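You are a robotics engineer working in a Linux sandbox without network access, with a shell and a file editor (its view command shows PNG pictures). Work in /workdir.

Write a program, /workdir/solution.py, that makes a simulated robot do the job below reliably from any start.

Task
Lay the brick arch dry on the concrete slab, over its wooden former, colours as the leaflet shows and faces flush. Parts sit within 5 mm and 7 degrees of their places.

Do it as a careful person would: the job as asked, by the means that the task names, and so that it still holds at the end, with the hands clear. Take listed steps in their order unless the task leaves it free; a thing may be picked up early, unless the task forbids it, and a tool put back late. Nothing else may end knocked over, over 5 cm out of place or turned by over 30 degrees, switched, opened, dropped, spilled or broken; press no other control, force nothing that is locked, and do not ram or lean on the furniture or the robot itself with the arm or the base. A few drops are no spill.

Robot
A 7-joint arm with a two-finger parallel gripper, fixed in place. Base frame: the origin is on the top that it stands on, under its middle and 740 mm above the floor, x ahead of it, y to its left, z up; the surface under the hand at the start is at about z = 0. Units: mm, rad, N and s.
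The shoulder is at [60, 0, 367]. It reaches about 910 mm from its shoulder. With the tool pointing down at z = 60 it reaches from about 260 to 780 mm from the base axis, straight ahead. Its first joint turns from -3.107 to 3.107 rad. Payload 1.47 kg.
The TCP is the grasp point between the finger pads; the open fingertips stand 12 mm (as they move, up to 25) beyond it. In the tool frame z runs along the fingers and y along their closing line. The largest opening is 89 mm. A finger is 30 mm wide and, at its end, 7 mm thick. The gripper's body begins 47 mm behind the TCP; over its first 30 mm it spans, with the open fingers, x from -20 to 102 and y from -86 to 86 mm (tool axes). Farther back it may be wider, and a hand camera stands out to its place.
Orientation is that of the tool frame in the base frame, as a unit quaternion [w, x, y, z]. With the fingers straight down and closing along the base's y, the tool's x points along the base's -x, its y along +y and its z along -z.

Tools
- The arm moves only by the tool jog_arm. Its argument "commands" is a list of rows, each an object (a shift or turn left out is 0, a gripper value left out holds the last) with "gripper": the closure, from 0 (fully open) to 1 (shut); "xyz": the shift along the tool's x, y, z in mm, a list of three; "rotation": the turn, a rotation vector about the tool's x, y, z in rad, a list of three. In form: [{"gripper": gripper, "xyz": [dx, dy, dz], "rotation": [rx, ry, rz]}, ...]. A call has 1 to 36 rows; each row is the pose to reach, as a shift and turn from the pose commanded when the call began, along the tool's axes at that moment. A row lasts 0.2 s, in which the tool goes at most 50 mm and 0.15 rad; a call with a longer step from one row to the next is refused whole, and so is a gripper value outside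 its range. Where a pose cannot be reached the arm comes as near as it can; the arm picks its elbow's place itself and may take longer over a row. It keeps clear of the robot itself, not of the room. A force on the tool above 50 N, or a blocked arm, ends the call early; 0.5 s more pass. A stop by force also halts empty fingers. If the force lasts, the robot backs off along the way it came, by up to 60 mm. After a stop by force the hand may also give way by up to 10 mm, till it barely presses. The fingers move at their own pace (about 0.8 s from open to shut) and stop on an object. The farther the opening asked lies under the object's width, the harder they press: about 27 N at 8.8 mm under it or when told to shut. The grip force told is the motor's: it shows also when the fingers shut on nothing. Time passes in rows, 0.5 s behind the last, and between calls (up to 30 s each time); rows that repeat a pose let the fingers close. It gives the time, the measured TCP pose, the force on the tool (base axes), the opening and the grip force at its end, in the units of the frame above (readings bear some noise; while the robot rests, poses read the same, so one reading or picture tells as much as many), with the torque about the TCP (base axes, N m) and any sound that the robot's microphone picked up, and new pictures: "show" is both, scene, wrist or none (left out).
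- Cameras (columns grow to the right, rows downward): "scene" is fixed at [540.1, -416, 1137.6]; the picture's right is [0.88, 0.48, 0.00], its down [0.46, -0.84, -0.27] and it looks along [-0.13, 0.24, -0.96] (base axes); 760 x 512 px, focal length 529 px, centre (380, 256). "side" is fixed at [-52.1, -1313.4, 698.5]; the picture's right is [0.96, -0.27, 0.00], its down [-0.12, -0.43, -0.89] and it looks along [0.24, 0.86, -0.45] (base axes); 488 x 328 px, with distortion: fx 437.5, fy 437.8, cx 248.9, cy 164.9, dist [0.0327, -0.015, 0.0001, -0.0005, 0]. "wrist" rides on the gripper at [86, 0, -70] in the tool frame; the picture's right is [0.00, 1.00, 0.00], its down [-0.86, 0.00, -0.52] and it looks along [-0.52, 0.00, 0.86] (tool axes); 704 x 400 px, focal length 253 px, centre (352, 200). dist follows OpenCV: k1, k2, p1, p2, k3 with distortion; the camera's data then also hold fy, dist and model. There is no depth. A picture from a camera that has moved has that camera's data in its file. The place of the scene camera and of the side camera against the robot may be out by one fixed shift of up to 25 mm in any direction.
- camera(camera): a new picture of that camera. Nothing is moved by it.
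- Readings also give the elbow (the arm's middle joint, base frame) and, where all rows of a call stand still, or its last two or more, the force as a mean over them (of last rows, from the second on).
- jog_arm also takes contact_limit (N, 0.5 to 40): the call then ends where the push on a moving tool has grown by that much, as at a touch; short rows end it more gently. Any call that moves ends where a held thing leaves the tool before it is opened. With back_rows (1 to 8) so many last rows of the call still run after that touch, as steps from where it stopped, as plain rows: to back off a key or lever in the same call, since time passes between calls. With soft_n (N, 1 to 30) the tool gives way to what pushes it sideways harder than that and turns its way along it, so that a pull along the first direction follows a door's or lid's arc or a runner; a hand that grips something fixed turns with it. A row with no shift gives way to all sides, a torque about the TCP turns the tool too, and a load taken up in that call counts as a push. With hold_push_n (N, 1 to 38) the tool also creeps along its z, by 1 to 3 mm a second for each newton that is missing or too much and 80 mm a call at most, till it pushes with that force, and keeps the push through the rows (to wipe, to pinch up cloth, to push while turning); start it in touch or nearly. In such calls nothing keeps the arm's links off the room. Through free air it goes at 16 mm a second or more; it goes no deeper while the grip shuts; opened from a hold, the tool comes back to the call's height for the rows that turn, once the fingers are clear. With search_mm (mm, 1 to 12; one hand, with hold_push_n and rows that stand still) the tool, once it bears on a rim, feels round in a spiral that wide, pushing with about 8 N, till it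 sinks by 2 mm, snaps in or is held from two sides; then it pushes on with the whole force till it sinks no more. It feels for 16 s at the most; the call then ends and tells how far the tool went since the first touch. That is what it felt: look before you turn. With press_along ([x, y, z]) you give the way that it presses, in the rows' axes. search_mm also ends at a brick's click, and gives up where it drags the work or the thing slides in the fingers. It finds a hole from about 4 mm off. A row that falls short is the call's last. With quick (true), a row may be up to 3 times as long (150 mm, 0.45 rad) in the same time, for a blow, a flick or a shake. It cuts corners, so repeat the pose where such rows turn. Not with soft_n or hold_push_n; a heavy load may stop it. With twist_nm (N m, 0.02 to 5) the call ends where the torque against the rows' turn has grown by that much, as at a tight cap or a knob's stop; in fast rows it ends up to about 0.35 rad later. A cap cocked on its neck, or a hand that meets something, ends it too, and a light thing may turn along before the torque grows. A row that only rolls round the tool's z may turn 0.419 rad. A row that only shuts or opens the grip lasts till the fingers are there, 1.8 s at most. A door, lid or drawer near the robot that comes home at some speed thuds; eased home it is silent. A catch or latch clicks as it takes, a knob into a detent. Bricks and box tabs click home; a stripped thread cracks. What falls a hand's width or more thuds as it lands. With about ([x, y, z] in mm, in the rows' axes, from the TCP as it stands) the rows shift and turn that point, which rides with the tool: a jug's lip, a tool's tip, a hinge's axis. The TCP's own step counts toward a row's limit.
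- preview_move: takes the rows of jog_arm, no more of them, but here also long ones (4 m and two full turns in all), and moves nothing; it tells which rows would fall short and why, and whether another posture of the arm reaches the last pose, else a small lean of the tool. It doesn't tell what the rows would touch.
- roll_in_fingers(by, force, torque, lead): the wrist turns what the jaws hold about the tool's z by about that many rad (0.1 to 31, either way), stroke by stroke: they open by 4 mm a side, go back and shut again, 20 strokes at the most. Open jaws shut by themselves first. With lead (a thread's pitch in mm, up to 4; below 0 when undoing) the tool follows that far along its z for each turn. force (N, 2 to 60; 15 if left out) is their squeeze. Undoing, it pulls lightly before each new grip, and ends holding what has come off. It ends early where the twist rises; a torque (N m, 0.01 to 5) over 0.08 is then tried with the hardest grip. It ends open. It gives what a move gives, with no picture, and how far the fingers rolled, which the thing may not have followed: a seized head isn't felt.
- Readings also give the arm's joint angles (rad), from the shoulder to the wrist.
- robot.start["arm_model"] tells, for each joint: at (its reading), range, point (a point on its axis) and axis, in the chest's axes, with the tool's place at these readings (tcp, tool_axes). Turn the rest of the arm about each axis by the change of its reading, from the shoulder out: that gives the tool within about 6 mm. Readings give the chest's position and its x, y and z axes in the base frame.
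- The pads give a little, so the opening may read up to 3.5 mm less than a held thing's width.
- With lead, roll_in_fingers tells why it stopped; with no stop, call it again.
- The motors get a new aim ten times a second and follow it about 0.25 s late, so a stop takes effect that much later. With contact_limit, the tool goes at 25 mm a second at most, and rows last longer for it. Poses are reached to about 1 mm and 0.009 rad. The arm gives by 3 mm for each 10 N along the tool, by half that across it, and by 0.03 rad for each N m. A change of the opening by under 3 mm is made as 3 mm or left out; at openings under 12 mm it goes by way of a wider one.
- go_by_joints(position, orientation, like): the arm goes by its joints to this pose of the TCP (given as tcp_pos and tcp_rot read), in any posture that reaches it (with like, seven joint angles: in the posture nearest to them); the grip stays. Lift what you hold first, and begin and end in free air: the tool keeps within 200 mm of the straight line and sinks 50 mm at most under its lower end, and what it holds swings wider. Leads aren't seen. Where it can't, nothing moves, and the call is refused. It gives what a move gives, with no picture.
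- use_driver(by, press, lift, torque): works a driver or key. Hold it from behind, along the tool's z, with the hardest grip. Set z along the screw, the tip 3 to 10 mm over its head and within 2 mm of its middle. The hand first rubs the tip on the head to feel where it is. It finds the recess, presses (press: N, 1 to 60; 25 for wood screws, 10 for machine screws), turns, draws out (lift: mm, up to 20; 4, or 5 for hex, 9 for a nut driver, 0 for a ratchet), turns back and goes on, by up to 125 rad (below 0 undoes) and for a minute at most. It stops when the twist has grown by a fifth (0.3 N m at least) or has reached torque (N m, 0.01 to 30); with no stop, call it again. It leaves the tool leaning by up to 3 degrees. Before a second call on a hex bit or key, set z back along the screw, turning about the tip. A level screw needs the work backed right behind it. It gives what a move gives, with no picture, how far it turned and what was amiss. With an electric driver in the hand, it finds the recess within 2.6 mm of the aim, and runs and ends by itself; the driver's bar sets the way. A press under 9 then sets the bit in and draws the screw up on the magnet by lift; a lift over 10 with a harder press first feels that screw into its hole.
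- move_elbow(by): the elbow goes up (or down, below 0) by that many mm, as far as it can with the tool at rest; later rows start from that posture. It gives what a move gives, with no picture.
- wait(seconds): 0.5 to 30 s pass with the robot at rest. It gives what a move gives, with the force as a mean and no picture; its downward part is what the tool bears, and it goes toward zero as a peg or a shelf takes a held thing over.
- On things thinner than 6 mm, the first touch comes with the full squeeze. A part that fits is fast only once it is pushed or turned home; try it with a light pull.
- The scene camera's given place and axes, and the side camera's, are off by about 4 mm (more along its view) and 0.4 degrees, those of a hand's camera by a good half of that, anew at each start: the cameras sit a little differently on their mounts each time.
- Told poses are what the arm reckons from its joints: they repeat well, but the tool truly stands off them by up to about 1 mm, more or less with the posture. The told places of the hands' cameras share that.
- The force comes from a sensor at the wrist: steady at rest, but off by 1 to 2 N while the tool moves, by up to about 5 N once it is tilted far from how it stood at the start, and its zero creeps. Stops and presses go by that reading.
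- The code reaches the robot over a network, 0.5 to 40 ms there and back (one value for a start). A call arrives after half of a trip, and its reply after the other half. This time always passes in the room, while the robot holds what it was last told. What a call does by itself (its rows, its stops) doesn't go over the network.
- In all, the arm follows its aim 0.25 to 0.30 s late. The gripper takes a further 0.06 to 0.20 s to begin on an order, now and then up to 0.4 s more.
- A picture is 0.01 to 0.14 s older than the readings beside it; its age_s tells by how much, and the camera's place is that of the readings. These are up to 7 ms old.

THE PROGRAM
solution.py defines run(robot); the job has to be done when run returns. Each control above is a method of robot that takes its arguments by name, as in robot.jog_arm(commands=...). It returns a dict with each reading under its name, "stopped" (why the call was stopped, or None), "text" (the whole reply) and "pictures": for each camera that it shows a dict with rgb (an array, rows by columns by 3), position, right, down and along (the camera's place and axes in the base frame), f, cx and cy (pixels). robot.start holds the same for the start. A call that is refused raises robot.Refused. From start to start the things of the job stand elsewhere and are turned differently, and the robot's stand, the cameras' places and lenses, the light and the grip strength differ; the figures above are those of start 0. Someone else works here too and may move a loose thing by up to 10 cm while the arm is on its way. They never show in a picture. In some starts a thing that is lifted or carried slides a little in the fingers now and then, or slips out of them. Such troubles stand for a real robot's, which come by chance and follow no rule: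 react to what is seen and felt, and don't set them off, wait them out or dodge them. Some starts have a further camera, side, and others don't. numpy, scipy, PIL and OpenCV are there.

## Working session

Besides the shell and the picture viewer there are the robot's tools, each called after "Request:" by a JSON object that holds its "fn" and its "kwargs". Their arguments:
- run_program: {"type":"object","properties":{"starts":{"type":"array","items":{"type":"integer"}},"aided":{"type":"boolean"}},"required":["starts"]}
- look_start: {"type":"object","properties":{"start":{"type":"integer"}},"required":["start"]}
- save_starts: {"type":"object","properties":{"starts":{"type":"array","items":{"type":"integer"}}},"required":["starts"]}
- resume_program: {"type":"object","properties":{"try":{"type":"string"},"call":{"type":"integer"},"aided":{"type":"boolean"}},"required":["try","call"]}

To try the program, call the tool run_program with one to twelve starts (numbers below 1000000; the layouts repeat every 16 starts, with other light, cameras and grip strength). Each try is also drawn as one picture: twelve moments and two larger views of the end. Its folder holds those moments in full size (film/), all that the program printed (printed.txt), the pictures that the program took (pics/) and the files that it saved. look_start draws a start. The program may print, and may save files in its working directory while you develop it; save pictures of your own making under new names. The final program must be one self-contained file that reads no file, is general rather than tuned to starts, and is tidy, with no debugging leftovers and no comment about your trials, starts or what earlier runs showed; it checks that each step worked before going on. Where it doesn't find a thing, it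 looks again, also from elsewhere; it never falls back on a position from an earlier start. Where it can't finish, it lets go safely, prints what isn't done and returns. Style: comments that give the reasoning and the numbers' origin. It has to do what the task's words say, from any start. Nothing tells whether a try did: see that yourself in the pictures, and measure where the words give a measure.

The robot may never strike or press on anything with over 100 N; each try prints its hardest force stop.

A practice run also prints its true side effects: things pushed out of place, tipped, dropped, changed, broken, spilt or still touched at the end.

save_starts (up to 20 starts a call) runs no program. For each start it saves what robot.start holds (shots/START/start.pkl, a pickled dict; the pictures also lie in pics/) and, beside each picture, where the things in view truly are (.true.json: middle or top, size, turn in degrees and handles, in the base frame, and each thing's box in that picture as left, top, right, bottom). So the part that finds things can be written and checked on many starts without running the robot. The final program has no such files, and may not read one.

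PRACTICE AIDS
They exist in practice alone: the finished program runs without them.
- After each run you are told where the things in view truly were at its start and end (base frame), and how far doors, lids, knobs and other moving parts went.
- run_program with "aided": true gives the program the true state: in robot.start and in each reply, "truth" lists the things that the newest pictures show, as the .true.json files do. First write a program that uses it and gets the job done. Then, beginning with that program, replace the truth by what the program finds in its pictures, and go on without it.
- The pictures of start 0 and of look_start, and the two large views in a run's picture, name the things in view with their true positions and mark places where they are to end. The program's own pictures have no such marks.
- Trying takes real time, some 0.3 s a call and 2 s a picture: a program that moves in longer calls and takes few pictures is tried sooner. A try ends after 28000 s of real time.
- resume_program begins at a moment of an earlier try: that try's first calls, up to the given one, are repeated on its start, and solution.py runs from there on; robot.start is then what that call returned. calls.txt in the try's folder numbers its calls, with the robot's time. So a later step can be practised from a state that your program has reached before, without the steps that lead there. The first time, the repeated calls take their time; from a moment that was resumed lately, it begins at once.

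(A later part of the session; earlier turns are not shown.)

```bash
cd /workdir && cat dev/pics.py; sed -n 1,420p solution.py
```

```text
# pics.py run cols scale t0-t1 ...: montage of the wrist pictures taken in these spans of robot time -> v/a.png
import sys,glob,cv2,numpy as np,os
def listing(run):
    ts=[float(l.split()[1]) for l in open(run+'/calls.txt') if l.split()[-1]=='camera']
    fs=sorted(glob.glob(run+'/pics/*_wrist.png'),key=lambda f:int(os.path.basename(f).split('_')[0]))[1:]
    return list(zip(ts,fs))
if __name__=='__main__':
    run='/workdir/runs/'+sys.argv[1]; cols=int(sys.argv[2]); sc=float(sys.argv[3]); ims=[]
    for t,f in listing(run):
        if any(float(a.split('-')[0])<=t<=float(a.split('-')[1]) for a in sys.argv[4:]):
            im=cv2.resize(cv2.imread(f),None,fx=sc,fy=sc,interpolation=cv2.INTER_AREA if sc<1 else cv2.INTER_CUBIC)
            cv2.putText(im,f'{t} {os.path.basename(f)[:-10]}',(4,14),0,.5,(0,255,255)); ims.append(im)
    ims+=[ims[0]*0]*(-len(ims)%cols)
    cv2.imwrite('/workdir/v/a.png',np.vstack([np.hstack(ims[k:k+cols]) for k in range(0,len(ims),cols)]))
"""Lay a dry brick arch on the slab, over its wooden former.

The wrist camera tours the table, and the kit's shapes are matched to its pictures. The parts then
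go to their seats in the leaflet's order. Each is measured before it is gripped, in the fingers and
after it is let go; what has been moved, has slipped out or sits badly is found and laid again.

Units are mm, rad and N. A pose is a 4 x 4 matrix, in the base frame unless said otherwise.
"""
import contextlib
import copy
import functools
import itertools

import cv2
import numpy as np
from scipy.spatial import ConvexHull
from scipy.spatial.transform import Rotation

DEG = np.pi / 180
X, Y, Z = np.eye(3)


# ---------------------------------------------------------------------------------------------
# Poses and solids
# ---------------------------------------------------------------------------------------------

def pose(position=(0, 0, 0), turn=(0, 0, 0)):
    """The pose with this origin and this rotation vector."""
    T = np.eye(4)
    T[:3, :3] = cv2.Rodrigues(np.array(turn, float))[0]
    T[:3, 3] = position
    return T


def frame(origin, x, y, z):
    """The pose with these axes, which rounding may have left a little out of square."""
    left, _, right = np.linalg.svd(np.column_stack([x, y, z]))
    T = np.eye(4)
    T[:3, :3], T[:3, 3] = left @ right, origin
    return T


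def inverse(T):
    back = np.eye(4)
    back[:3, :3], back[:3, 3] = T[:3, :3].T, -T[:3, 3] @ T[:3, :3]
    return back


def place(T, points):
    return np.asarray(points, float) @ T[:3, :3].T + T[:3, 3]


def shifted(T, shift):
    """T moved along the base's axes."""
    return pose(shift) @ T


def turn_of(T):
    return Rotation.from_matrix(T[:3, :3]).as_rotvec()


def apart(A, B):
    """Distance and angle between two poses."""
    cosine = (np.sum(A[:3, :3] * B[:3, :3]) - 1) / 2
    return np.linalg.norm(A[:3, 3] - B[:3, 3]), np.arccos(np.clip(cosine, -1, 1))


def unit(v):
    return v / (np.linalg.norm(v, axis=-1, keepdims=True) + 1e-12)


class Prism:
    """A convex outline in x and z, drawn out along y from y0 to y1."""

    def __init__(self, outline, y0, y1):
        outline = np.array(outline, float)
        self.outline = outline = outline[ConvexHull(outline).vertices]
        n = len(outline)
        self.corners = np.array([(x, y, z) for y in (y0, y1) for x, z in outline])
        step = unit(np.roll(outline, -1, 0) - outline)
        self.normals = np.vstack([np.c_[step[:, 1], np.zeros(n), -step[:, 0]], -Y, Y])
        self.offsets = (self.corners @ self.normals.T).max(0)
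        # Each edge: its two corners, then its two faces.
        self.edges = np.array([edge for i in range(n) for edge in (
            (i, (i + 1) % n, i, n), (n + (i + 1) % n, n + i, i, n + 1),
            (n + i, i, i, (i - 1) % n))])
        self.middle = self.corners.mean(0)
        self.radius = np.linalg.norm(self.corners - self.middle, axis=1).max()

    def distance(self, points):
        """Distance from the nearest face's plane: below 0 inside, never above the true one."""
        return (points @ self.normals.T - self.offsets).max(-1)

    def hides(self, eye, points, grow):
        """Which points lie behind this solid, grown by so many mm, as seen from the eye."""
        room = self.offsets + grow - self.normals @ eye
        rate = (points - eye) @ self.normals.T
        at = room / np.where(abs(rate) < 1e-9, 1e-9, rate)
        enter = np.where(rate < -1e-9, at, 0).max(1)
        leave = np.where(rate >= -1e-9, at, 1).min(1)
        return np.maximum(enter, 0) < np.minimum(leave, 1)

    def skin(self, spacing):
        """Points on all faces, edges and corners."""
        def line(a, b):
            return np.linspace(a, b, int(np.ceil(np.linalg.norm(b - a) / spacing)) + 1)
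        y0, y1 = self.corners[[0, -1], 1]
        rim = np.vstack([line(a, b)[:-1]
                         for a, b in zip(self.outline, np.roll(self.outline, -1, 0))])
        grid = np.array(list(itertools.product(*map(line, rim.min(0), rim.max(0)))))
        grid = grid[(grid @ self.normals[:-2, ::2].T - self.offsets[:-2]).max(1) < -1]
        return np.array([(x, y, z) for y in line(y0, y1) for x, z in rim]
                        + [(x, y, z) for y in (y0, y1) for x, z in grid])


def box(x0, x1, y0, y1, z0, z1):
    return Prism([(x0, z0), (x1, z0), (x1, z1), (x0, z1)], y0, y1)


# ---------------------------------------------------------------------------------------------
# The arm and the hand
# ---------------------------------------------------------------------------------------------

# The links follow from robot.start["arm_model"] with all joints turned back to zero.
SHOULDER = np.array([60.0, 0.0, 367.0])
UPPER_ARM = np.array([52.5, 0.0, 293.0])
FOREARM = np.array([-77.5, 0.0, 342.5])
WRIST_OFFSET, WRIST_TO_TCP = 76.0, 246.8
# Well inside the told ranges; joint 4 also keeps the arm from being quite stretched.
JOINT_LOW = np.array([-2.9, -1.9, -2.9, 0.7, -1.8, -1.5, -2.95])
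JOINT_HIGH = np.array([2.9, 1.9, 2.9, 3.08, 1.8, 2.9, 2.95])
# The wrist camera's told place and axes in the tool frame.
MOUNT = frame([85.7, 0.0, -70.4], Y, [-0.8558, 0, -0.5173], [-0.5173, 0, 0.8558])
FULL_OPENING = 88.9


def links(q):
    """The tool's pose, and the places of the elbow and the wrist, at these joint angles."""
    T = pose(SHOULDER, Z * q[0]) @ pose(turn=Y * q[1]) @ pose(turn=Z * q[2])
    elbow = T @ pose(UPPER_ARM, Y * q[3])
    wrist = elbow @ pose(FOREARM, Z * q[4]) @ pose(turn=Y * q[5])
    tool = wrist @ pose([-WRIST_OFFSET, 0, WRIST_TO_TCP], Z * (q[6] + np.pi))
    return tool, elbow[:3, 3], wrist[:3, 3]


def joints_for(tool):
    """The joint angles for a tool pose with the elbow upright (joint 3 at 0); None if none fit.

    Each angle of joint 7 fixes the wrist's place, and with it the whole arm. The right angle is
    the one at which joint 6's axis stands square to the forearm.
    """
    x, y, z = tool[:3, :3].T
    upper, fore = np.linalg.norm(UPPER_ARM), np.linalg.norm(FOREARM)
    upper_lean, fore_lean = (np.arctan2(v[0], v[2]) for v in (UPPER_ARM, FOREARM))
    q7 = np.linspace(JOINT_LOW[6], JOINT_HIGH[6], 90)
    c, s = np.cos(q7)[:, None], np.sin(q7)[:, None]
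    back, axis6 = s * y - c * x, -s * x - c * y
    wrist = tool[:3, 3] - WRIST_TO_TCP * z + WRIST_OFFSET * back - SHOULDER
    q1, out = np.arctan2(wrist[:, 1], wrist[:, 0]), np.hypot(wrist[:, 0], wrist[:, 1])
    bend = np.arccos(np.clip(((wrist ** 2).sum(1) - upper ** 2 - fore ** 2) / (2 * upper * fore),
                             -1, 1))
    q2 = (np.arctan2(out, wrist[:, 2]) - upper_lean
          - np.arctan2(fore * np.sin(bend), upper + fore * np.cos(bend)))
    q4 = bend + upper_lean - fore_lean
    axis4 = np.c_[-np.sin(q1), np.cos(q1), 0 * q1]
    axis5 = np.sin(q2 + q4)[:, None] * np.cross(axis4, Z) + np.cos(q2 + q4)[:, None] * Z
    q5 = np.arctan2((np.cross(axis4, axis6) * axis5).sum(1), (axis4 * axis6).sum(1))
    q6 = np.arctan2(-(axis5 * back).sum(1), axis5 @ z)
    q, skew = np.c_[q1, q2, 0 * q1, q4, q5, q6, q7], (axis5 * axis6).sum(1)
    fits = ((q >= JOINT_LOW) & (q <= JOINT_HIGH)).all(1)
    k = np.flatnonzero(fits[:-1] & fits[1:] & (skew[:-1] * skew[1:] <= 0))
    found = q[k] + (q[k + 1] - q[k]) * (skew[k] / (skew[k] - skew[k + 1] + 1e-12))[:, None]
    return min(found, key=lambda joints: abs(joints[4]), default=None)


def hand_down(position, heading, lean=0.0):
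    """Fingers down, the camera's side toward heading, the tips swung that way by lean."""
    return pose(position, Z * heading) @ pose(turn=X * np.pi) @ pose(turn=Y * lean)


def aimed_at(point, distance, heading, lean):
    """The tool pose from which the wrist camera looks at the point."""
    tool = hand_down([0, 0, 0], heading, lean)
    return shifted(tool, point - place(tool @ MOUNT, Z * distance))


# ---------------------------------------------------------------------------------------------
# The parts and the arch
# ---------------------------------------------------------------------------------------------

TABLE, GREY, BEIGE, RED, UNSEEN = range(5)
COLOUR_NAMES = {GREY: "grey", BEIGE: "beige", RED: "red"}


class Kind:
    """A shape, with the ways it may rest and the half turns that leave it the same.

    The solids are what pictures are matched with; bulk only hides things and is in the way.
    Leanings are further ways to be found lying, in which it is never set down. Each hold is a
    solid, a point in it and the axis along which the fingers may close there.
    """

    def __init__(self, name, solids, downs=(), half_turns=(Z,), bulk=(), lines=(), centre=None,
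                 holds=None, leanings=()):
        self.name, self.solids, self.lines = name, solids, lines
        self.holds = holds or [(solids[0], solids[0].middle, axis) for axis in (X, Y, Z)]
        self.body = [*solids, *bulk]
        self.corners = np.vstack([s.corners for s in solids])
        self.centre = solids[0].middle if centre is None else np.array(centre, float)
        self.radius = np.linalg.norm(self.corners - self.centre, axis=1).max()
        self.extent = max(np.linalg.norm(s.corners - self.centre, axis=1).max() for s in self.body)
        self.symmetries = [np.eye(4)] + [pose(turn=axis * np.pi) for axis in half_turns]
        self.stances = [self.resting_on(unit(np.array(down, float))) for down in downs]
        self.leanings = [self.resting_on(unit(np.array(down, float))) for down in leanings]

    def skin(self):
        return np.vstack([solid.skin(10) for solid in self.solids])

    def resting_on(self, down):
        """The pose with that direction downward, on z = 0, with the centre over the origin."""
        axis = np.cross(down, -Z)
        T = pose(turn=(unit(axis) if axis.any() else Y) * np.arccos(-down[2]))
        return shifted(T, -np.r_[place(T, self.centre)[:2], place(T, self.corners)[:, 2].min()])


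class Thing:
    def __init__(self, kind, colour, T):
        self.kind, self.colour, self.T = kind, colour, T

    def __str__(self):
        return self.kind.name if self.kind is FORMER else (
            f"{COLOUR_NAMES[self.colour]} {self.kind.name}")

    @property
    def centre(self):
        return place(self.T, self.kind.centre)

    def at(self, T):
        return Thing(self.kind, self.colour, T)

    def distance(self, points):
        local = place(inverse(self.T), points)
        return np.min([s.distance(local) for s in self.kind.body], 0)

    def hides(self, eye, points, grow):
        back = inverse(self.T)
        eye, points = place(back, eye), place(back, points)
        return np.any([s.hides(eye, points, grow) for s in self.kind.body], 0)

    def settled(self, floor=0.0):
        """The thing in the nearest of its stances, on a floor of that height."""
        stance = max((stance @ S for S in self.kind.symmetries for stance in self.kind.stances),
                     key=lambda stance: stance[2, :3] @ self.T[2, :3])
        yaw = (self.T[:3, :3] @ stance[:3, :3].T)[:2, :2]
        heading = np.arctan2(yaw[1, 0] - yaw[0, 1], np.trace(yaw))
        return self.at(pose([*self.centre[:2], floor], Z * heading) @ stance)

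    def error_to(self, goal):
        """How far it is off the goal, in mm and rad, whichever way round it lies."""
        turn = min(apart(self.T @ S, goal)[1] for S in self.kind.symmetries)
        return np.array([np.linalg.norm(self.centre - place(goal, self.kind.centre)), turn])


# Sizes of the kit, measured in pictures. Nine wedges of 20 degrees make a half ring, 85 mm in
# radius to their inner faces, on two piers of three straight bricks.
HALF_WEDGE = 10 * DEG
INNER_RADIUS, WEDGE_LENGTH, KEY_LENGTH, COURSE, DEPTH = 85.0, 66.0, 84.0, 30.0, 50.0
SPRINGING = 3 * COURSE
PIER_MIDDLE = 120.3
SLAB_THICKNESS = 20.0


def wedge_kind(name, length):
    """A wedge: z runs from its narrow end to its wide one, y through the arch."""
    narrow, wide = np.tan(HALF_WEDGE) * (INNER_RADIUS + np.array([0, length])) - 0.1
    outline = [(side * x, z * length / 2) for side in (1, -1) for x, z in ((narrow, -1), (wide, 1))]
    flank = (np.cos(HALF_WEDGE), 0, -np.sin(HALF_WEDGE))
    return Kind(name, [Prism(outline, -DEPTH / 2, DEPTH / 2)], downs=[-Z, flank, Z, Y],
                centre=(0, 0, length / 6 * (wide - narrow) / (wide + narrow)))


def former_kind():
    """A half disc of nine facets on two legs; the origin is between the feet."""
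    angles = 2 * HALF_WEDGE * np.arange(10)
    disc = Prism(np.c_[86.0 * np.cos(angles), SPRINGING + 86.0 * np.sin(angles)], -22, 22)
    legs = [box(x - 15, x + 15, -22, 22, 0, SPRINGING) for x in (-54, 54)]
    facets = [np.array([np.cos(a), 0, np.sin(a)]) for a in angles[1:] - HALF_WEDGE]
    holds = [(disc, SPRINGING * Z + 58 * facet, Y) for facet in facets]
    holds += [(leg, (leg.middle[0], 0, z), X) for leg in legs for z in (45, 60)]
    # It may have fallen on something, with its crown or its feet raised, or rolled on to a facet.
    fallen = [(0, np.sin(a * DEG), -np.cos(a * DEG)) for a in (58, 73, 106)] + facets[:5]
    return Kind("wooden former", [disc, *legs], downs=[-Z, Y], leanings=fallen,
                centre=(0, 0, 103), holds=holds)


def slab_kind():
    """The origin is the middle of the top, on which a line is drawn round each pier's place."""
    lines = []
    for side in (1, -1):
        c = [(side * (PIER_MIDDLE + x), y, 0) for x, y in
             ((-34.6, -25.5), (34.6, -25.5), (34.6, 25.5), (-34.6, 25.5))]
        lines += zip(c, c[1:] + c[:1])
    sockets = [box(x - 20, x + 20, -27, 27, 0, 17) for x in (-54, 54)]
    lugs = box(-204, 204, -13, 13, -SLAB_THICKNESS, -11)
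    return Kind("slab", [box(-180, 180, -60, 60, -SLAB_THICKNESS, 0)], downs=[-Z],
                bulk=[*sockets, lugs], lines=np.array(lines))


def leaflet_kind():
    """A board of 420 by 300 mm that leans back by 30 degrees, toward +x, on a ribbed foot."""
    board = Prism([(0, 5.6), (152.7, 263.8), (155.3, 262.3), (2.6, 4.1)], -210, 210)
    foot = Prism([(0, 0), (150, 255), (195, 0)], -210, 210)
    kind = Kind("leaflet", [board], half_turns=(), bulk=[foot], centre=(30, 0, 50))
    kind.stances = [pose([-30, 0, 0])]
    return kind


STRAIGHT = Kind("straight brick", [box(-34, 34, -DEPTH / 2, DEPTH / 2, -COURSE / 2, COURSE / 2)],
                downs=[-Z, Y, X], half_turns=(X, Y, Z))
WEDGE = wedge_kind("wedge brick", WEDGE_LENGTH)
KEYSTONE = wedge_kind("keystone", KEY_LENGTH)
FORMER, SLAB, LEAFLET = former_kind(), slab_kind(), leaflet_kind()
SLAB_WITH_FORMER = Kind("slab", SLAB.solids + FORMER.solids, bulk=SLAB.body[1:], lines=SLAB.lines)
PART_KINDS = [STRAIGHT, WEDGE, KEYSTONE, FORMER]
SORTS = [(BEIGE, [FORMER]), (RED, [STRAIGHT, WEDGE]), (BEIGE, [STRAIGHT, WEDGE]),
         (GREY, [KEYSTONE])]

# The robot's own plate with its turntable, the flange and its plugs; its column and its mast.
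STAND = Thing(Kind("stand", [box(-138, 138, -131, 216, 66, 101)], bulk=[
    box(-125, 125, -52, 52, 0, 66), box(-52, 52, -125, 125, 0, 66), box(-90, 90, -90, 90, 0, 66),
    box(-5, 125, -65, 65, 101, 112), box(-40, 10, -30, 30, 101, 150)]), GREY, np.eye(4))
COLUMN = Thing(Kind("column", [
    box(8, 112, -52, 52, 112, 430), box(-130, -66, 128, 192, 101, 1200)]), GREY, np.eye(4))

# The leaflet's steps 3 to 9, two bricks each, from the slab upward.
COURSE_COLOURS = [RED, BEIGE, RED, BEIGE, RED, BEIGE, RED]

# The task allows 5 mm and 7 degrees; the rest is left for the camera's error.
GOOD_FIT = np.array([3.8, 5.5 * DEG])


class Seat(Thing):
    """Where a part is to end, and the way by which it leaves there without rubbing."""

    def __init__(self, kind, colour, T, way_out):
        super().__init__(kind, colour, T)
        self.way_out = unit(np.array(way_out, float))

    def suits(self, part):
        return part.kind is self.kind and part.colour == self.colour


def arch_seats(slab):
    """The seats in the leaflet's order: the former, both sides course by course, the keystone."""
    def ring(angle, length):
        return pose(Z * SPRINGING, Y * (np.pi / 2 - angle)) @ pose(Z * (INNER_RADIUS + length / 2))

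    seats = [Seat(FORMER, BEIGE, slab, Z)]
    for course, colour in enumerate(COURSE_COLOURS):
        for half in (slab, slab @ pose(turn=Z * np.pi)):
            if course < 3:      # slightly from outside, past the former's widest point
                T = half @ pose([PIER_MIDDLE, 0, COURSE * (course + 0.5)])
                seats.append(Seat(STRAIGHT, colour, T, T[:3, :3] @ (0.3, 0, 1)))
            else:               # between the former and the brick below
                T = half @ ring((2 * course - 5) * HALF_WEDGE, WEDGE_LENGTH)
                seats.append(Seat(WEDGE, colour, T, T[:3, :3] @ (-1, 0, 0.8)))
    return seats + [Seat(KEYSTONE, GREY, slab @ ring(np.pi / 2, KEY_LENGTH), Z)]


def hand_at(tool, opening):
    """The gripper as a thing, from the told measures and from pictures of it.

    First come the two fingers and their links, which are 55 mm long, so that the tips advance as
    they close; then the body, the camera on its bracket, and the block across from the camera.
    """
    half, tip = opening / 2, fingertip(opening)
    blade = np.array([(0, 0), (7, 0), (15, -10), (16, -50), (0, -50)]) + (half, tip)
    link = [*np.array([(2, -41), (15, -41)]) + (half, tip), (54 + 0.72 * half, -44),
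            (54 + 0.72 * half, -62), (52, -90), (14, -90), (14, -74)]
    solids = [Prism(np.array(outline) * [side, 1], -width, width)
              for outline, width in ((blade, 15), (link, 19)) for side in (1, -1)]
    solids += [box(-53, 53, -23, 23, -80, -45), box(-53, 53, -36, 36, -150, -80),
               box(-15, 15, -108, -72, -100, -58), box(-8, 8, -90, -36, -126, -88),
               box(-15, 15, 36, 57, -118, -81)]
    # Prisms are drawn out along y, so this frame's x is the closing line.
    return Thing(Kind("hand", solids), GREY, tool @ pose(turn=Z * np.pi / 2))


def fingertip(opening):
    """How far the fingertips stand beyond the TCP: 12 mm when open, 25 mm at most."""
    return np.sqrt(55.0 ** 2 - (35.5 - (FULL_OPENING - opening) / 2) ** 2) - 30.0


# ---------------------------------------------------------------------------------------------
# Seeing
# ---------------------------------------------------------------------------------------------

def hues(rgb):
    """Log ratios red / green and green / blue, which shade hardly changes, and the green."""
    smooth = cv2.GaussianBlur(rgb.astype(np.float32), (0, 0), 0.8)
    red, green, blue = np.moveaxis(np.log(smooth + 6), 2, 0)
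    return red - green, green - blue, smooth[..., 1]


def table_hue(rgb):
    """The hues of the blue-green table, which serve as a white balance; None if little shows."""
    warm, yellow, green = hues(rgb)
    table = (warm < -0.08) & (yellow < 0.3) & (green > 30)      # no part has more green than red
    return (np.median(warm[table]), np.median(yellow[table])) if table.mean() > 0.08 else None


def wrongness(colours):
    """How much each colour counts against a thing of these colours; shaded beige may look grey."""
    against = 1.0 - np.isin(np.arange(UNSEEN), colours)
    against[GREY] *= 0.3 if BEIGE in colours else 1
    return against


class View:
```

```bash
cd /workdir && wc -l src/* && cat src/p7_work.py
```

```text
   117 src/p0_head.py
    67 src/p1_arm.py
   208 src/p2_parts.py
   536 src/p3_vision.py
   120 src/p4_motion.py
   398 src/p5_plan.py
   435 src/p6_site.py
   403 src/p7_work.py
  2284 total


# ---------------------------------------------------------------------------------------------
# Building
# ---------------------------------------------------------------------------------------------

class Mason:
    """Brings the parts to their seats one by one, and puts right what goes wrong on the way.

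    In motion the force reads 1 to 2 N off, so 4 N is the lightest touch that can be felt for at a
    crawl, and 6 to 8 N at the 25 mm/s of a guarded move. Opening by 14 mm frees both pads.
    """

    def __init__(self, arm, site):
        self.arm, self.site = arm, site
        self.barred = []        # poses of the tool at which a grasp has just failed
        self.shunned = []       # places on the table where the held part could not be set down
        self.width = 0.0        # of what is held
        self.stuck = False      # whether all has been looked at again since the last good move

    def laid(self):
        """For each seat, the part that sits well in it and on well laid ones; else None."""
        parts = []
        for k, seat in enumerate(self.site.seats):
            below = parts[-2:] if seat.kind is KEYSTONE else parts[max(k - 2, 0):][:1]
            parts.append(self.site.filling(seat) if all(below) else None)
        return parts

    def build(self):
        """Do whatever is most pressing, till a last look all round shows the arch whole."""
        site = self.site
        searches, lost, checked = 0, 0, False
        for _ in range(110):        # some 20 moves lay the arch; the rest is for mishaps
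            if _time.time() > T0 + 2600: raise Trouble('DEV time limit')  #DEV
            laid = self.laid()
            seat = None if all(laid) else site.seats[laid.index(None)]
            lacking = seat and not any(seat.suits(p) and p not in laid for p in site.parts)
            if site.held:
                self.unload()
            elif site.arch_in_doubt or not (seat or checked):
                self.arm.set_opening(FULL_OPENING)
                site.inspect_arch()
                checked = True
            elif not seat:
                return
            elif len(site.missing()) > lost or lacking:
                searches = searches + 1 if len(site.missing()) <= lost else 0
                if searches > 2:
                    raise Trouble(f"a {seat} is nowhere to be seen")
                self.arm.set_opening(FULL_OPENING)
                site.recover(self.arm.tool[:3, 3], searches * 10 * DEG)
                lost = len(site.missing())
            else:
                checked, lost = False, len(site.missing())
                self.work_toward(seat, laid)
        raise Trouble("too many attempts have failed")

    def work_toward(self, seat, laid):
        """Make one move. If none is left, try the failed grasps again, then look at all afresh."""
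        try:
            part, (_, grasp, goal) = self.choose(seat, laid)
        except Trouble:
            if self.barred:
                return self.barred.clear()
            if self.stuck:
                raise
            print("No move is left, so all is looked at again.")
            self.stuck = True
            self.arm.set_opening(FULL_OPENING)
            return self.site.survey_again()
        log('MOVE', sum(map(bool, self.laid())), str(part), part.centre, '->', goal.centre, 'cost', _, 'w', grasp.width, 'lean', round(np.arccos(-.99999 * (part.T @ grasp.T)[2, 2]) / DEG), round(np.arccos(-.99999 * (goal.T @ grasp.T)[2, 2]) / DEG), 'real', _time.time() % 10000)  #DEV
        dump(self.site, f'state{self.arm.time:.0f}.pkl')  #DEV
        if self.has_way(part, grasp, goal) and self.pick(part, grasp) and self.put(goal):
            self.barred, self.stuck = [], False

    def choose(self, seat, laid):
        """The next part to move, with its grasp and where it goes."""
        site = self.site
        things = site.obstacles
        spare = [part for part in site.parts if part not in laid]
        empty = [s for s, part in zip(site.seats, laid) if not part]
        astray = [part for part in spare
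                  if min(s.distance(place(part.T, part.kind.skin)).min() for s in empty) < 4]

        def first(parts, plan):
            return next(((part, move) for part in parts if (move := plan(part))), None)

        def places(part, shunned=()):
            return resting_places(part, [*things, *shunned], site.table, part.kind.stances)

        def aside(part, shunned=()):
            here = part.at(part.T)      # a new place has to be clear of the old one
            return any_move(part, places(part, [here, *shunned]), things, self.barred)

        def turn(part):
            return move_to_turn(part, seat, things, site.table, self.barred)

        def make_room(parts, seats, limit=np.inf):
            blockers, hands = self.in_the_way(parts, seats, spare, limit)
            return first(blockers, lambda part: aside(part, hands))

        def take_down(part):
            """If the arch alone shuts the part in: its near side, then the far one, the former."""
            arch = list(filter(None, laid))
            bare = [thing for thing in things if thing not in site.parts]
            if (not arch or any_move(part, places(part), bare + arch, ())
                    or not any_move(part, places(part), bare, ())):
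                return None
            to_slab = inverse(site.slab.T)
            near = [brick for brick in arch[1:]
                    if place(to_slab, brick.centre)[0] * place(to_slab, part.centre)[0] > 0]
            return first((near or arch)[-1:], aside)

        # What lies where the arch is to be goes first, from the top down.
        if astray:
            choice = first(sorted(astray, key=lambda part: -part.centre[2]), aside)
            for part in astray:
                choice = choice or make_room([part], places(part))
            if not choice:
                raise Trouble(f"a {astray[0]} lies in the way and cannot be taken")
            return choice
        # So does what the finished arch would shut in.
        finished = [site.wall, *site.fixtures, *site.seats]
        cornered = [part for part in spare
                    if site.slab.distance(part.centre) < 160 and not can_take(part, finished)]
        choice = first(cornered, lambda part: best_move(
            part, [seat] * seat.suits(part), things, self.barred, EASY) or aside(part))
        for part in cornered:
            choice = choice or make_room([part], places(part)) or take_down(part)
        if choice:
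            return choice

        suited = [part for part in spare if seat.suits(part)]
        best, cost = None, np.inf
        for part in suited:
            move = best_move(part, [seat], things, self.barred, cost)
            best, cost = ((part, move), move[0]) if move else (best, cost)
        if cost < EASY:
            return best
        choice = make_room(suited, [seat], EASY) or first(
            suited, lambda part: move_to_regrip(part, seat, things, site.table, self.barred))
        if choice and choice[1][0] + 0.3 < cost:
            return choice
        choice = best or make_room(suited, [seat])
        for part in suited:
            choice = (choice or make_room([part], places(part)) or first([part], turn)
                      or first([part], aside))
        if not choice:
            raise Trouble(f"there is no way to bring a {seat}")
        return choice

    def in_the_way(self, parts, seats, spare, limit):
        """The loose parts that keep one of these parts from being taken to one of the seats.

        With them come the shapes of the hand that need the room.
        """
        fixed = [thing for thing in self.site.obstacles if thing not in spare]
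        for part in parts:
            move = best_move(part, seats, fixed, self.barred, limit)
            if move:
                _, grasp, end = move

                def hinders(other):
                    it = Obstacles([other], table=False)
                    return min(*pick_gap(part, grasp, way_off(part), it, it),
                               *put_gap(end, inverse(grasp.T), grasp.width, it)) < 5

                return ([other for other in spare if other is not part and hinders(other)],
                        [hand_at(T, grasp.opening) for T in (grasp.on(part), end.T @ grasp.T)])
        return [], []

    def has_way(self, part, grasp, seat):
        """Whether there is a way to carry the part from where it is to its seat."""
        lifted, offer = shifted(grasp.on(part), way_off(part)[-1]), offered(seat) @ grasp.T
        rest = [thing for thing in self.site.obstacles if thing is not part]
        load = part.at(inverse(grasp.T))
        if route(lifted, None, offer, grasp.width, load, rest, self.site.table):
            return True
        log('  no way')  #DEV
        self.barred.append(grasp.on(part))
        return False

    def pick(self, part, grasp):
        """Look at the part from just above, grip it and lift it; False if it is not held."""
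        arm, site = self.arm, self.site
        arm.set_opening(grasp.opening)
        tool = grasp.on(part)
        self.barred.append(tool)        # till the move has succeeded
        if not site.go_to(tool @ pose(-Z * HOVER), [tool, shifted(tool, way_off(part)[-1])]):
            return self.back_away()
        site.remeasure(part, site.look())
        rest = [thing for thing in site.obstacles if thing is not part]
        gaps = pick_gap(part, grasp, way_off(part), Obstacles(rest), Obstacles([*rest, part]))
        if part not in site.parts or least(gaps, 1.5) < 0:
            return False
        tool = grasp.on(part)
        if not (arm.line(tool @ pose(-Z * (HOVER - 15))) and arm.line(tool, contact_limit=8)):
            return self.back_away()
        arm.grip(grasp.width - 14)      # 9 mm under the width gives the full squeeze
        if grasp.skew: log('  SKEW', grasp.skew / DEG, grasp.width, arm.opening)  #DEV
        # The opening may read up to 3.5 mm under the width.
        if not -5 < arm.opening - grasp.width < 3 + SKEW_WIDENING * abs(grasp.skew):
            arm.grip(grasp.opening)
            return self.back_away()
        self.barred.pop()
        site.parts.remove(part)
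        if site.on_slab(part):
            print(f"The {part} is taken off the slab.")
            site.arch_in_doubt = True       # what lay under it may have shifted too
        site.held = part.at(inverse(arm.tool) @ grasp.squared(part, arm.opening))
        self.width, self.shunned = arm.opening, []
        for shift in way_off(part):
            if not arm.line(shifted(tool, shift), 15):
                break
        return self.still_holding()

    def back_away(self):
        """Something was not where it was thought to be: get clear and look again."""
        log('  MISHAP', self.arm.stopped)  #DEV
        print("A grasp has come to nothing.")
        self.site.arch_in_doubt |= self.site.floor(self.arm.tool[None, :3, 3])[0] > 0
        self.site.withdraw()
        self.site.update(self.site.look())
        return False

    def still_holding(self):
        """When the part has slipped out, the fingers close to the opening that was asked for."""
        site = self.site
        if "left" in (self.arm.stopped or "") or "held" in (self.arm.stopped or ""):
            self.arm.follow([self.arm.aim])
        if site.held and self.arm.opening < self.arm.wanted + 5:
            log('  DROPPED', site.in_hand.centre)  #DEV
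            print(f"The {site.held} has slipped out of the fingers.")
            site.arch_in_doubt |= site.slab.distance(site.in_hand.centre * [1, 1, 0]) < 120
            site.held = None
            site.withdraw()
        return site.held is not None

    def put(self, seat):
        """Set the held part down in a seat and let go; False if that did not come about."""
        arm, site = self.arm, self.site
        in_arch = site.on_slab(seat)
        for _ in range(5):
            offer, end = (T @ inverse(site.held.T) for T in (offered(seat), seat.T))
            arrived = site.go_over(offer, [end, end @ pose(-Z * HOVER)])
            if not (self.still_holding() and arrived):
                return False
            view = site.look()
            known = site.measure_held(view)
            site.update(view)
            free = Obstacles(site.parts).gap(place(seat.T, seat.kind.skin)) > -3.5
            room = least(put_gap(seat, site.held.T, self.width, Obstacles(site.obstacles)), 1)
            if not (free and room > 0) or in_arch and (site.arch_in_doubt or not known):
                log('  cannot put', known, free, room)  #DEV
                return False
            if np.greater(apart(end, seat.T @ inverse(site.held.T)), (6, 5 * DEG)).any():
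                continue        # it has slid so far that the way down is another
            outcome = self.lower(seat) if in_arch else self.set_down(seat)
            log('  outcome', outcome)  #DEV
            if outcome == "seated":
                self.let_go(in_arch)
                return True
            if outcome == "dropped":
                return False
            if in_arch and outcome == "blocked":
                print(f"The {site.held} has touched something short of its seat.")
                site.arch_in_doubt = True
            arm.line(shifted(arm.aim, OFFER * seat.way_out), 10, contact_limit=15)
            if not self.still_holding() or outcome == "blocked":
                return False
        return False

    def lower(self, seat):
        """Bring the held part into its seat, by sight and then by feel; says how that ended."""
        arm, site = self.arm, self.site
        drift = np.eye(4)

        def tool_at(gap):
            return shifted(drift @ seat.T, gap * seat.way_out) @ inverse(site.held.T)

        for gap in (OFFER, 6):
            arrived = arm.line(tool_at(gap), contact_limit=6)
            if not self.still_holding():
                return "dropped"
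            if not arrived:
                break
            view, free_force = site.look(), arm.force
            if site.has_slid(view):
                return "slid"
            drift = site.drift(view)
        if not arrived and gap == OFFER:
            return "blocked"
        # The last of the way at 5 mm/s, for the arm stops a quarter of a second late. A part that
        # touches early is riding on a neighbour, and is eased the way that it is pushed. On the
        # flat rims of its sockets the former feels no such push, so it is tried to either side.
        for aside in (3, -6, 9, -12, 0):
            if apart(arm.tool, tool_at(0))[0] > 3.5:
                arm.line(tool_at(2.5), 2, contact_limit=4)
            if not arm.stopped or apart(arm.tool, tool_at(0))[0] < 3.5:
                arm.line(tool_at(0), 1, contact_limit=4)
            if not self.still_holding():
                return "dropped"
            log('  at', place(inverse(site.slab.T), site.in_hand.centre) - place(inverse(site.slab.T), seat.centre), site.in_hand.error_to(seat.T)[1] / DEG, 'F', arm.force - free_force)  #DEV
            short = apart(arm.tool, tool_at(0))[0]
            if short < 2.8:     # as much as the seat and the pose in the fingers may be off
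                return "seated"
            push = np.cross(seat.way_out, np.cross(arm.force - free_force, seat.way_out))
            ease = 0.7 * unit(push) * (np.linalg.norm(push) > 0.5)
            if seat.kind is FORMER and short > 15:
                ease = ease + aside * seat.T[:3, 0]
            drift = shifted(drift, ease)
            freed = shifted(arm.aim, 3 * seat.way_out)
            arm.follow([freed, shifted(freed, ease)])
            if site.has_slid(site.look()):
                return "slid"
        return "blocked"

    def set_down(self, seat):
        """Lower the held part by feel till it rests on the table; says how that ended.

        However it may sit in the fingers, it touches less than 45 mm before it should.
        """
        arm, site = self.arm, self.site
        end = seat.T @ inverse(site.held.T)
        spare = min(Obstacles(site.obstacles).hand_gap(end, self.width) - 1, 25)
        if all(arm.line(shifted(end, gap * Z), contact_limit=6) for gap in (OFFER, 8)):
            arm.line(shifted(end, -spare * Z), 2, contact_limit=4)
        touched, short = arm.stopped, arm.tool[2, 3] - end[2, 3]
        if not self.still_holding():
            return "dropped"
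        log('  set down', short, arm.force, bool(touched))  #DEV
        return "seated" if short < (45 if touched else 3) else "blocked"

    def let_go(self, on_arch):
        """Open, back away and see how the part has come to rest."""
        arm, site = self.arm, self.site
        part, site.held = site.in_hand, None
        site.parts.append(part)
        arm.grip(self.width + 14)
        arm.line(arm.aim @ pose(-Z * HOVER), 20)
        view = site.look()
        site.remeasure(part, view)
        if on_arch:
            part.T = inverse(site.drift(view)) @ part.T
            site.arch_in_doubt |= part not in self.laid()
            site.queried.clear()
        elif part in site.parts and not site.settled(part):     # it has nothing to lean on there
            site.forget(part)
            site.find_parts([view])
        log('  LAID', [(k, place(inverse(site.slab.T), part.centre) - place(inverse(site.slab.T), s.centre), round(part.error_to(s.T)[1] / DEG, 1)) for k, s in enumerate(site.seats) if part.error_to(s.T)[0] < 15])  #DEV

    def unload(self):
        """Set a part that could not be laid down on a free spot of the table."""
        site = self.site
        if Obstacles(site.obstacles).gap(place(site.in_hand.T, site.held.kind.skin)) < 30:
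            site.withdraw()
        if not self.still_holding():
            return
        site.measure_held(site.look())
        others, held = Obstacles(site.obstacles), site.held
        places = [Seat(s.kind, s.colour, s.T @ S, Z) for S in held.kind.symmetries
                  for s in resting_places(site.in_hand, site.obstacles + self.shunned, site.table,
                                          held.kind.stances)]
        for seat in sorted(places, key=lambda seat: (seat.T @ inverse(held.T))[2, 2]):
            if least(put_gap(seat, held.T, self.width, others)) > 0:
                self.shunned.append(seat)
                self.put(seat)
                return
        raise Trouble(f"there is no place to set the {held} down")

    def give_up(self):
        """Leave nothing in the fingers and the hand clear of the work."""
        arm, site = self.arm, self.site
        with contextlib.suppress(Trouble):
            for _ in range(3):
                if site.held:
                    self.unload()
        if site.held:       # straight down till it rests on something
            arm.line(shifted(arm.aim, -Z * arm.aim[2, 3]), contact_limit=5)
            arm.grip(self.width + 14)
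            site.held = None
        if site.wall and Obstacles(site.obstacles).hand_gap(arm.aim, arm.opening) < 40:
            site.withdraw()


def run(robot):
    arm = Arm(robot)
    site = Site(arm)
    mason = Mason(arm, site)
    log('start', _time.time() % 10000)  #DEV
    try:
        site.survey()
        dump(site, 'world.pkl')  #DEV
        mason.build()
        print("The arch is laid.")
    except (Trouble, robot.Refused) as why:
        dump(site, 'last.pkl')  #DEV
        print(f"Stopped: {why}.")
        with contextlib.suppress(robot.Refused):
            mason.give_up()
        left = [str(seat) for seat, part in zip(site.seats, mason.laid()) if not part]
        print("Not laid:", ", ".join(left) or "nothing, but the last check was not made")
    log('end', _time.time() % 10000, _time.process_time())  #DEV
```

```bash
cd /workdir && ls runs | tail -14; ls runs/026*1113* runs/026*1113*/film; cat runs/026*1113*/printed.txt; echo ----; cat runs/026*1117*/printed.txt; head -20 runs/026*1113*/calls.txt
```

```text
025_start914
025_start915
026_start1108
026_start1109
026_start1110
026_start1111
026_start1112
026_start1113
026_start1114
026_start1115
026_start1116
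026_start1117
026_start1118
026_start1119
runs/026_start1113:
calls.txt
film
film.png
pics
printed.txt
solution.py

runs/026_start1113/film:
00_0s.png
01_24s.png
02_49s.png
03_101s.png
04_130s.png
05_168s.png
06_211s.png
07_264s.png
08_331s.png
09_433s.png
10_537s.png
11_633s.png
A grasp has come to nothing.
The red straight brick is no longer where it was on the table.
The arch is laid.
----
The red straight brick has slipped out of the fingers.
The beige straight brick has slipped out of the fingers.
The red wedge brick has slipped out of the fingers.
The beige wedge brick has slipped out of the fingers.
Stopped: a beige wedge brick is nowhere to be seen.
Not laid: beige wedge brick, red wedge brick, red wedge brick, grey keystone
1 0.9 s go_by_joints
2 2.5 s go_by_joints
3 4.8 s go_by_joints
4 6.4 s go_by_joints
5 8.7 s go_by_joints
6 10.3 s jog_arm
7 10.3 s camera
8 12.3 s go_by_joints
9 14.4 s jog_arm
10 14.4 s camera
11 15.7 s jog_arm
12 17.9 s go_by_joints
13 20.0 s jog_arm
14 20.0 s camera
15 21.3 s jog_arm
16 22.5 s go_by_joints
17 23.6 s jog_arm
18 23.6 s camera
19 24.8 s jog_arm
20 26.9 s go_by_joints
```

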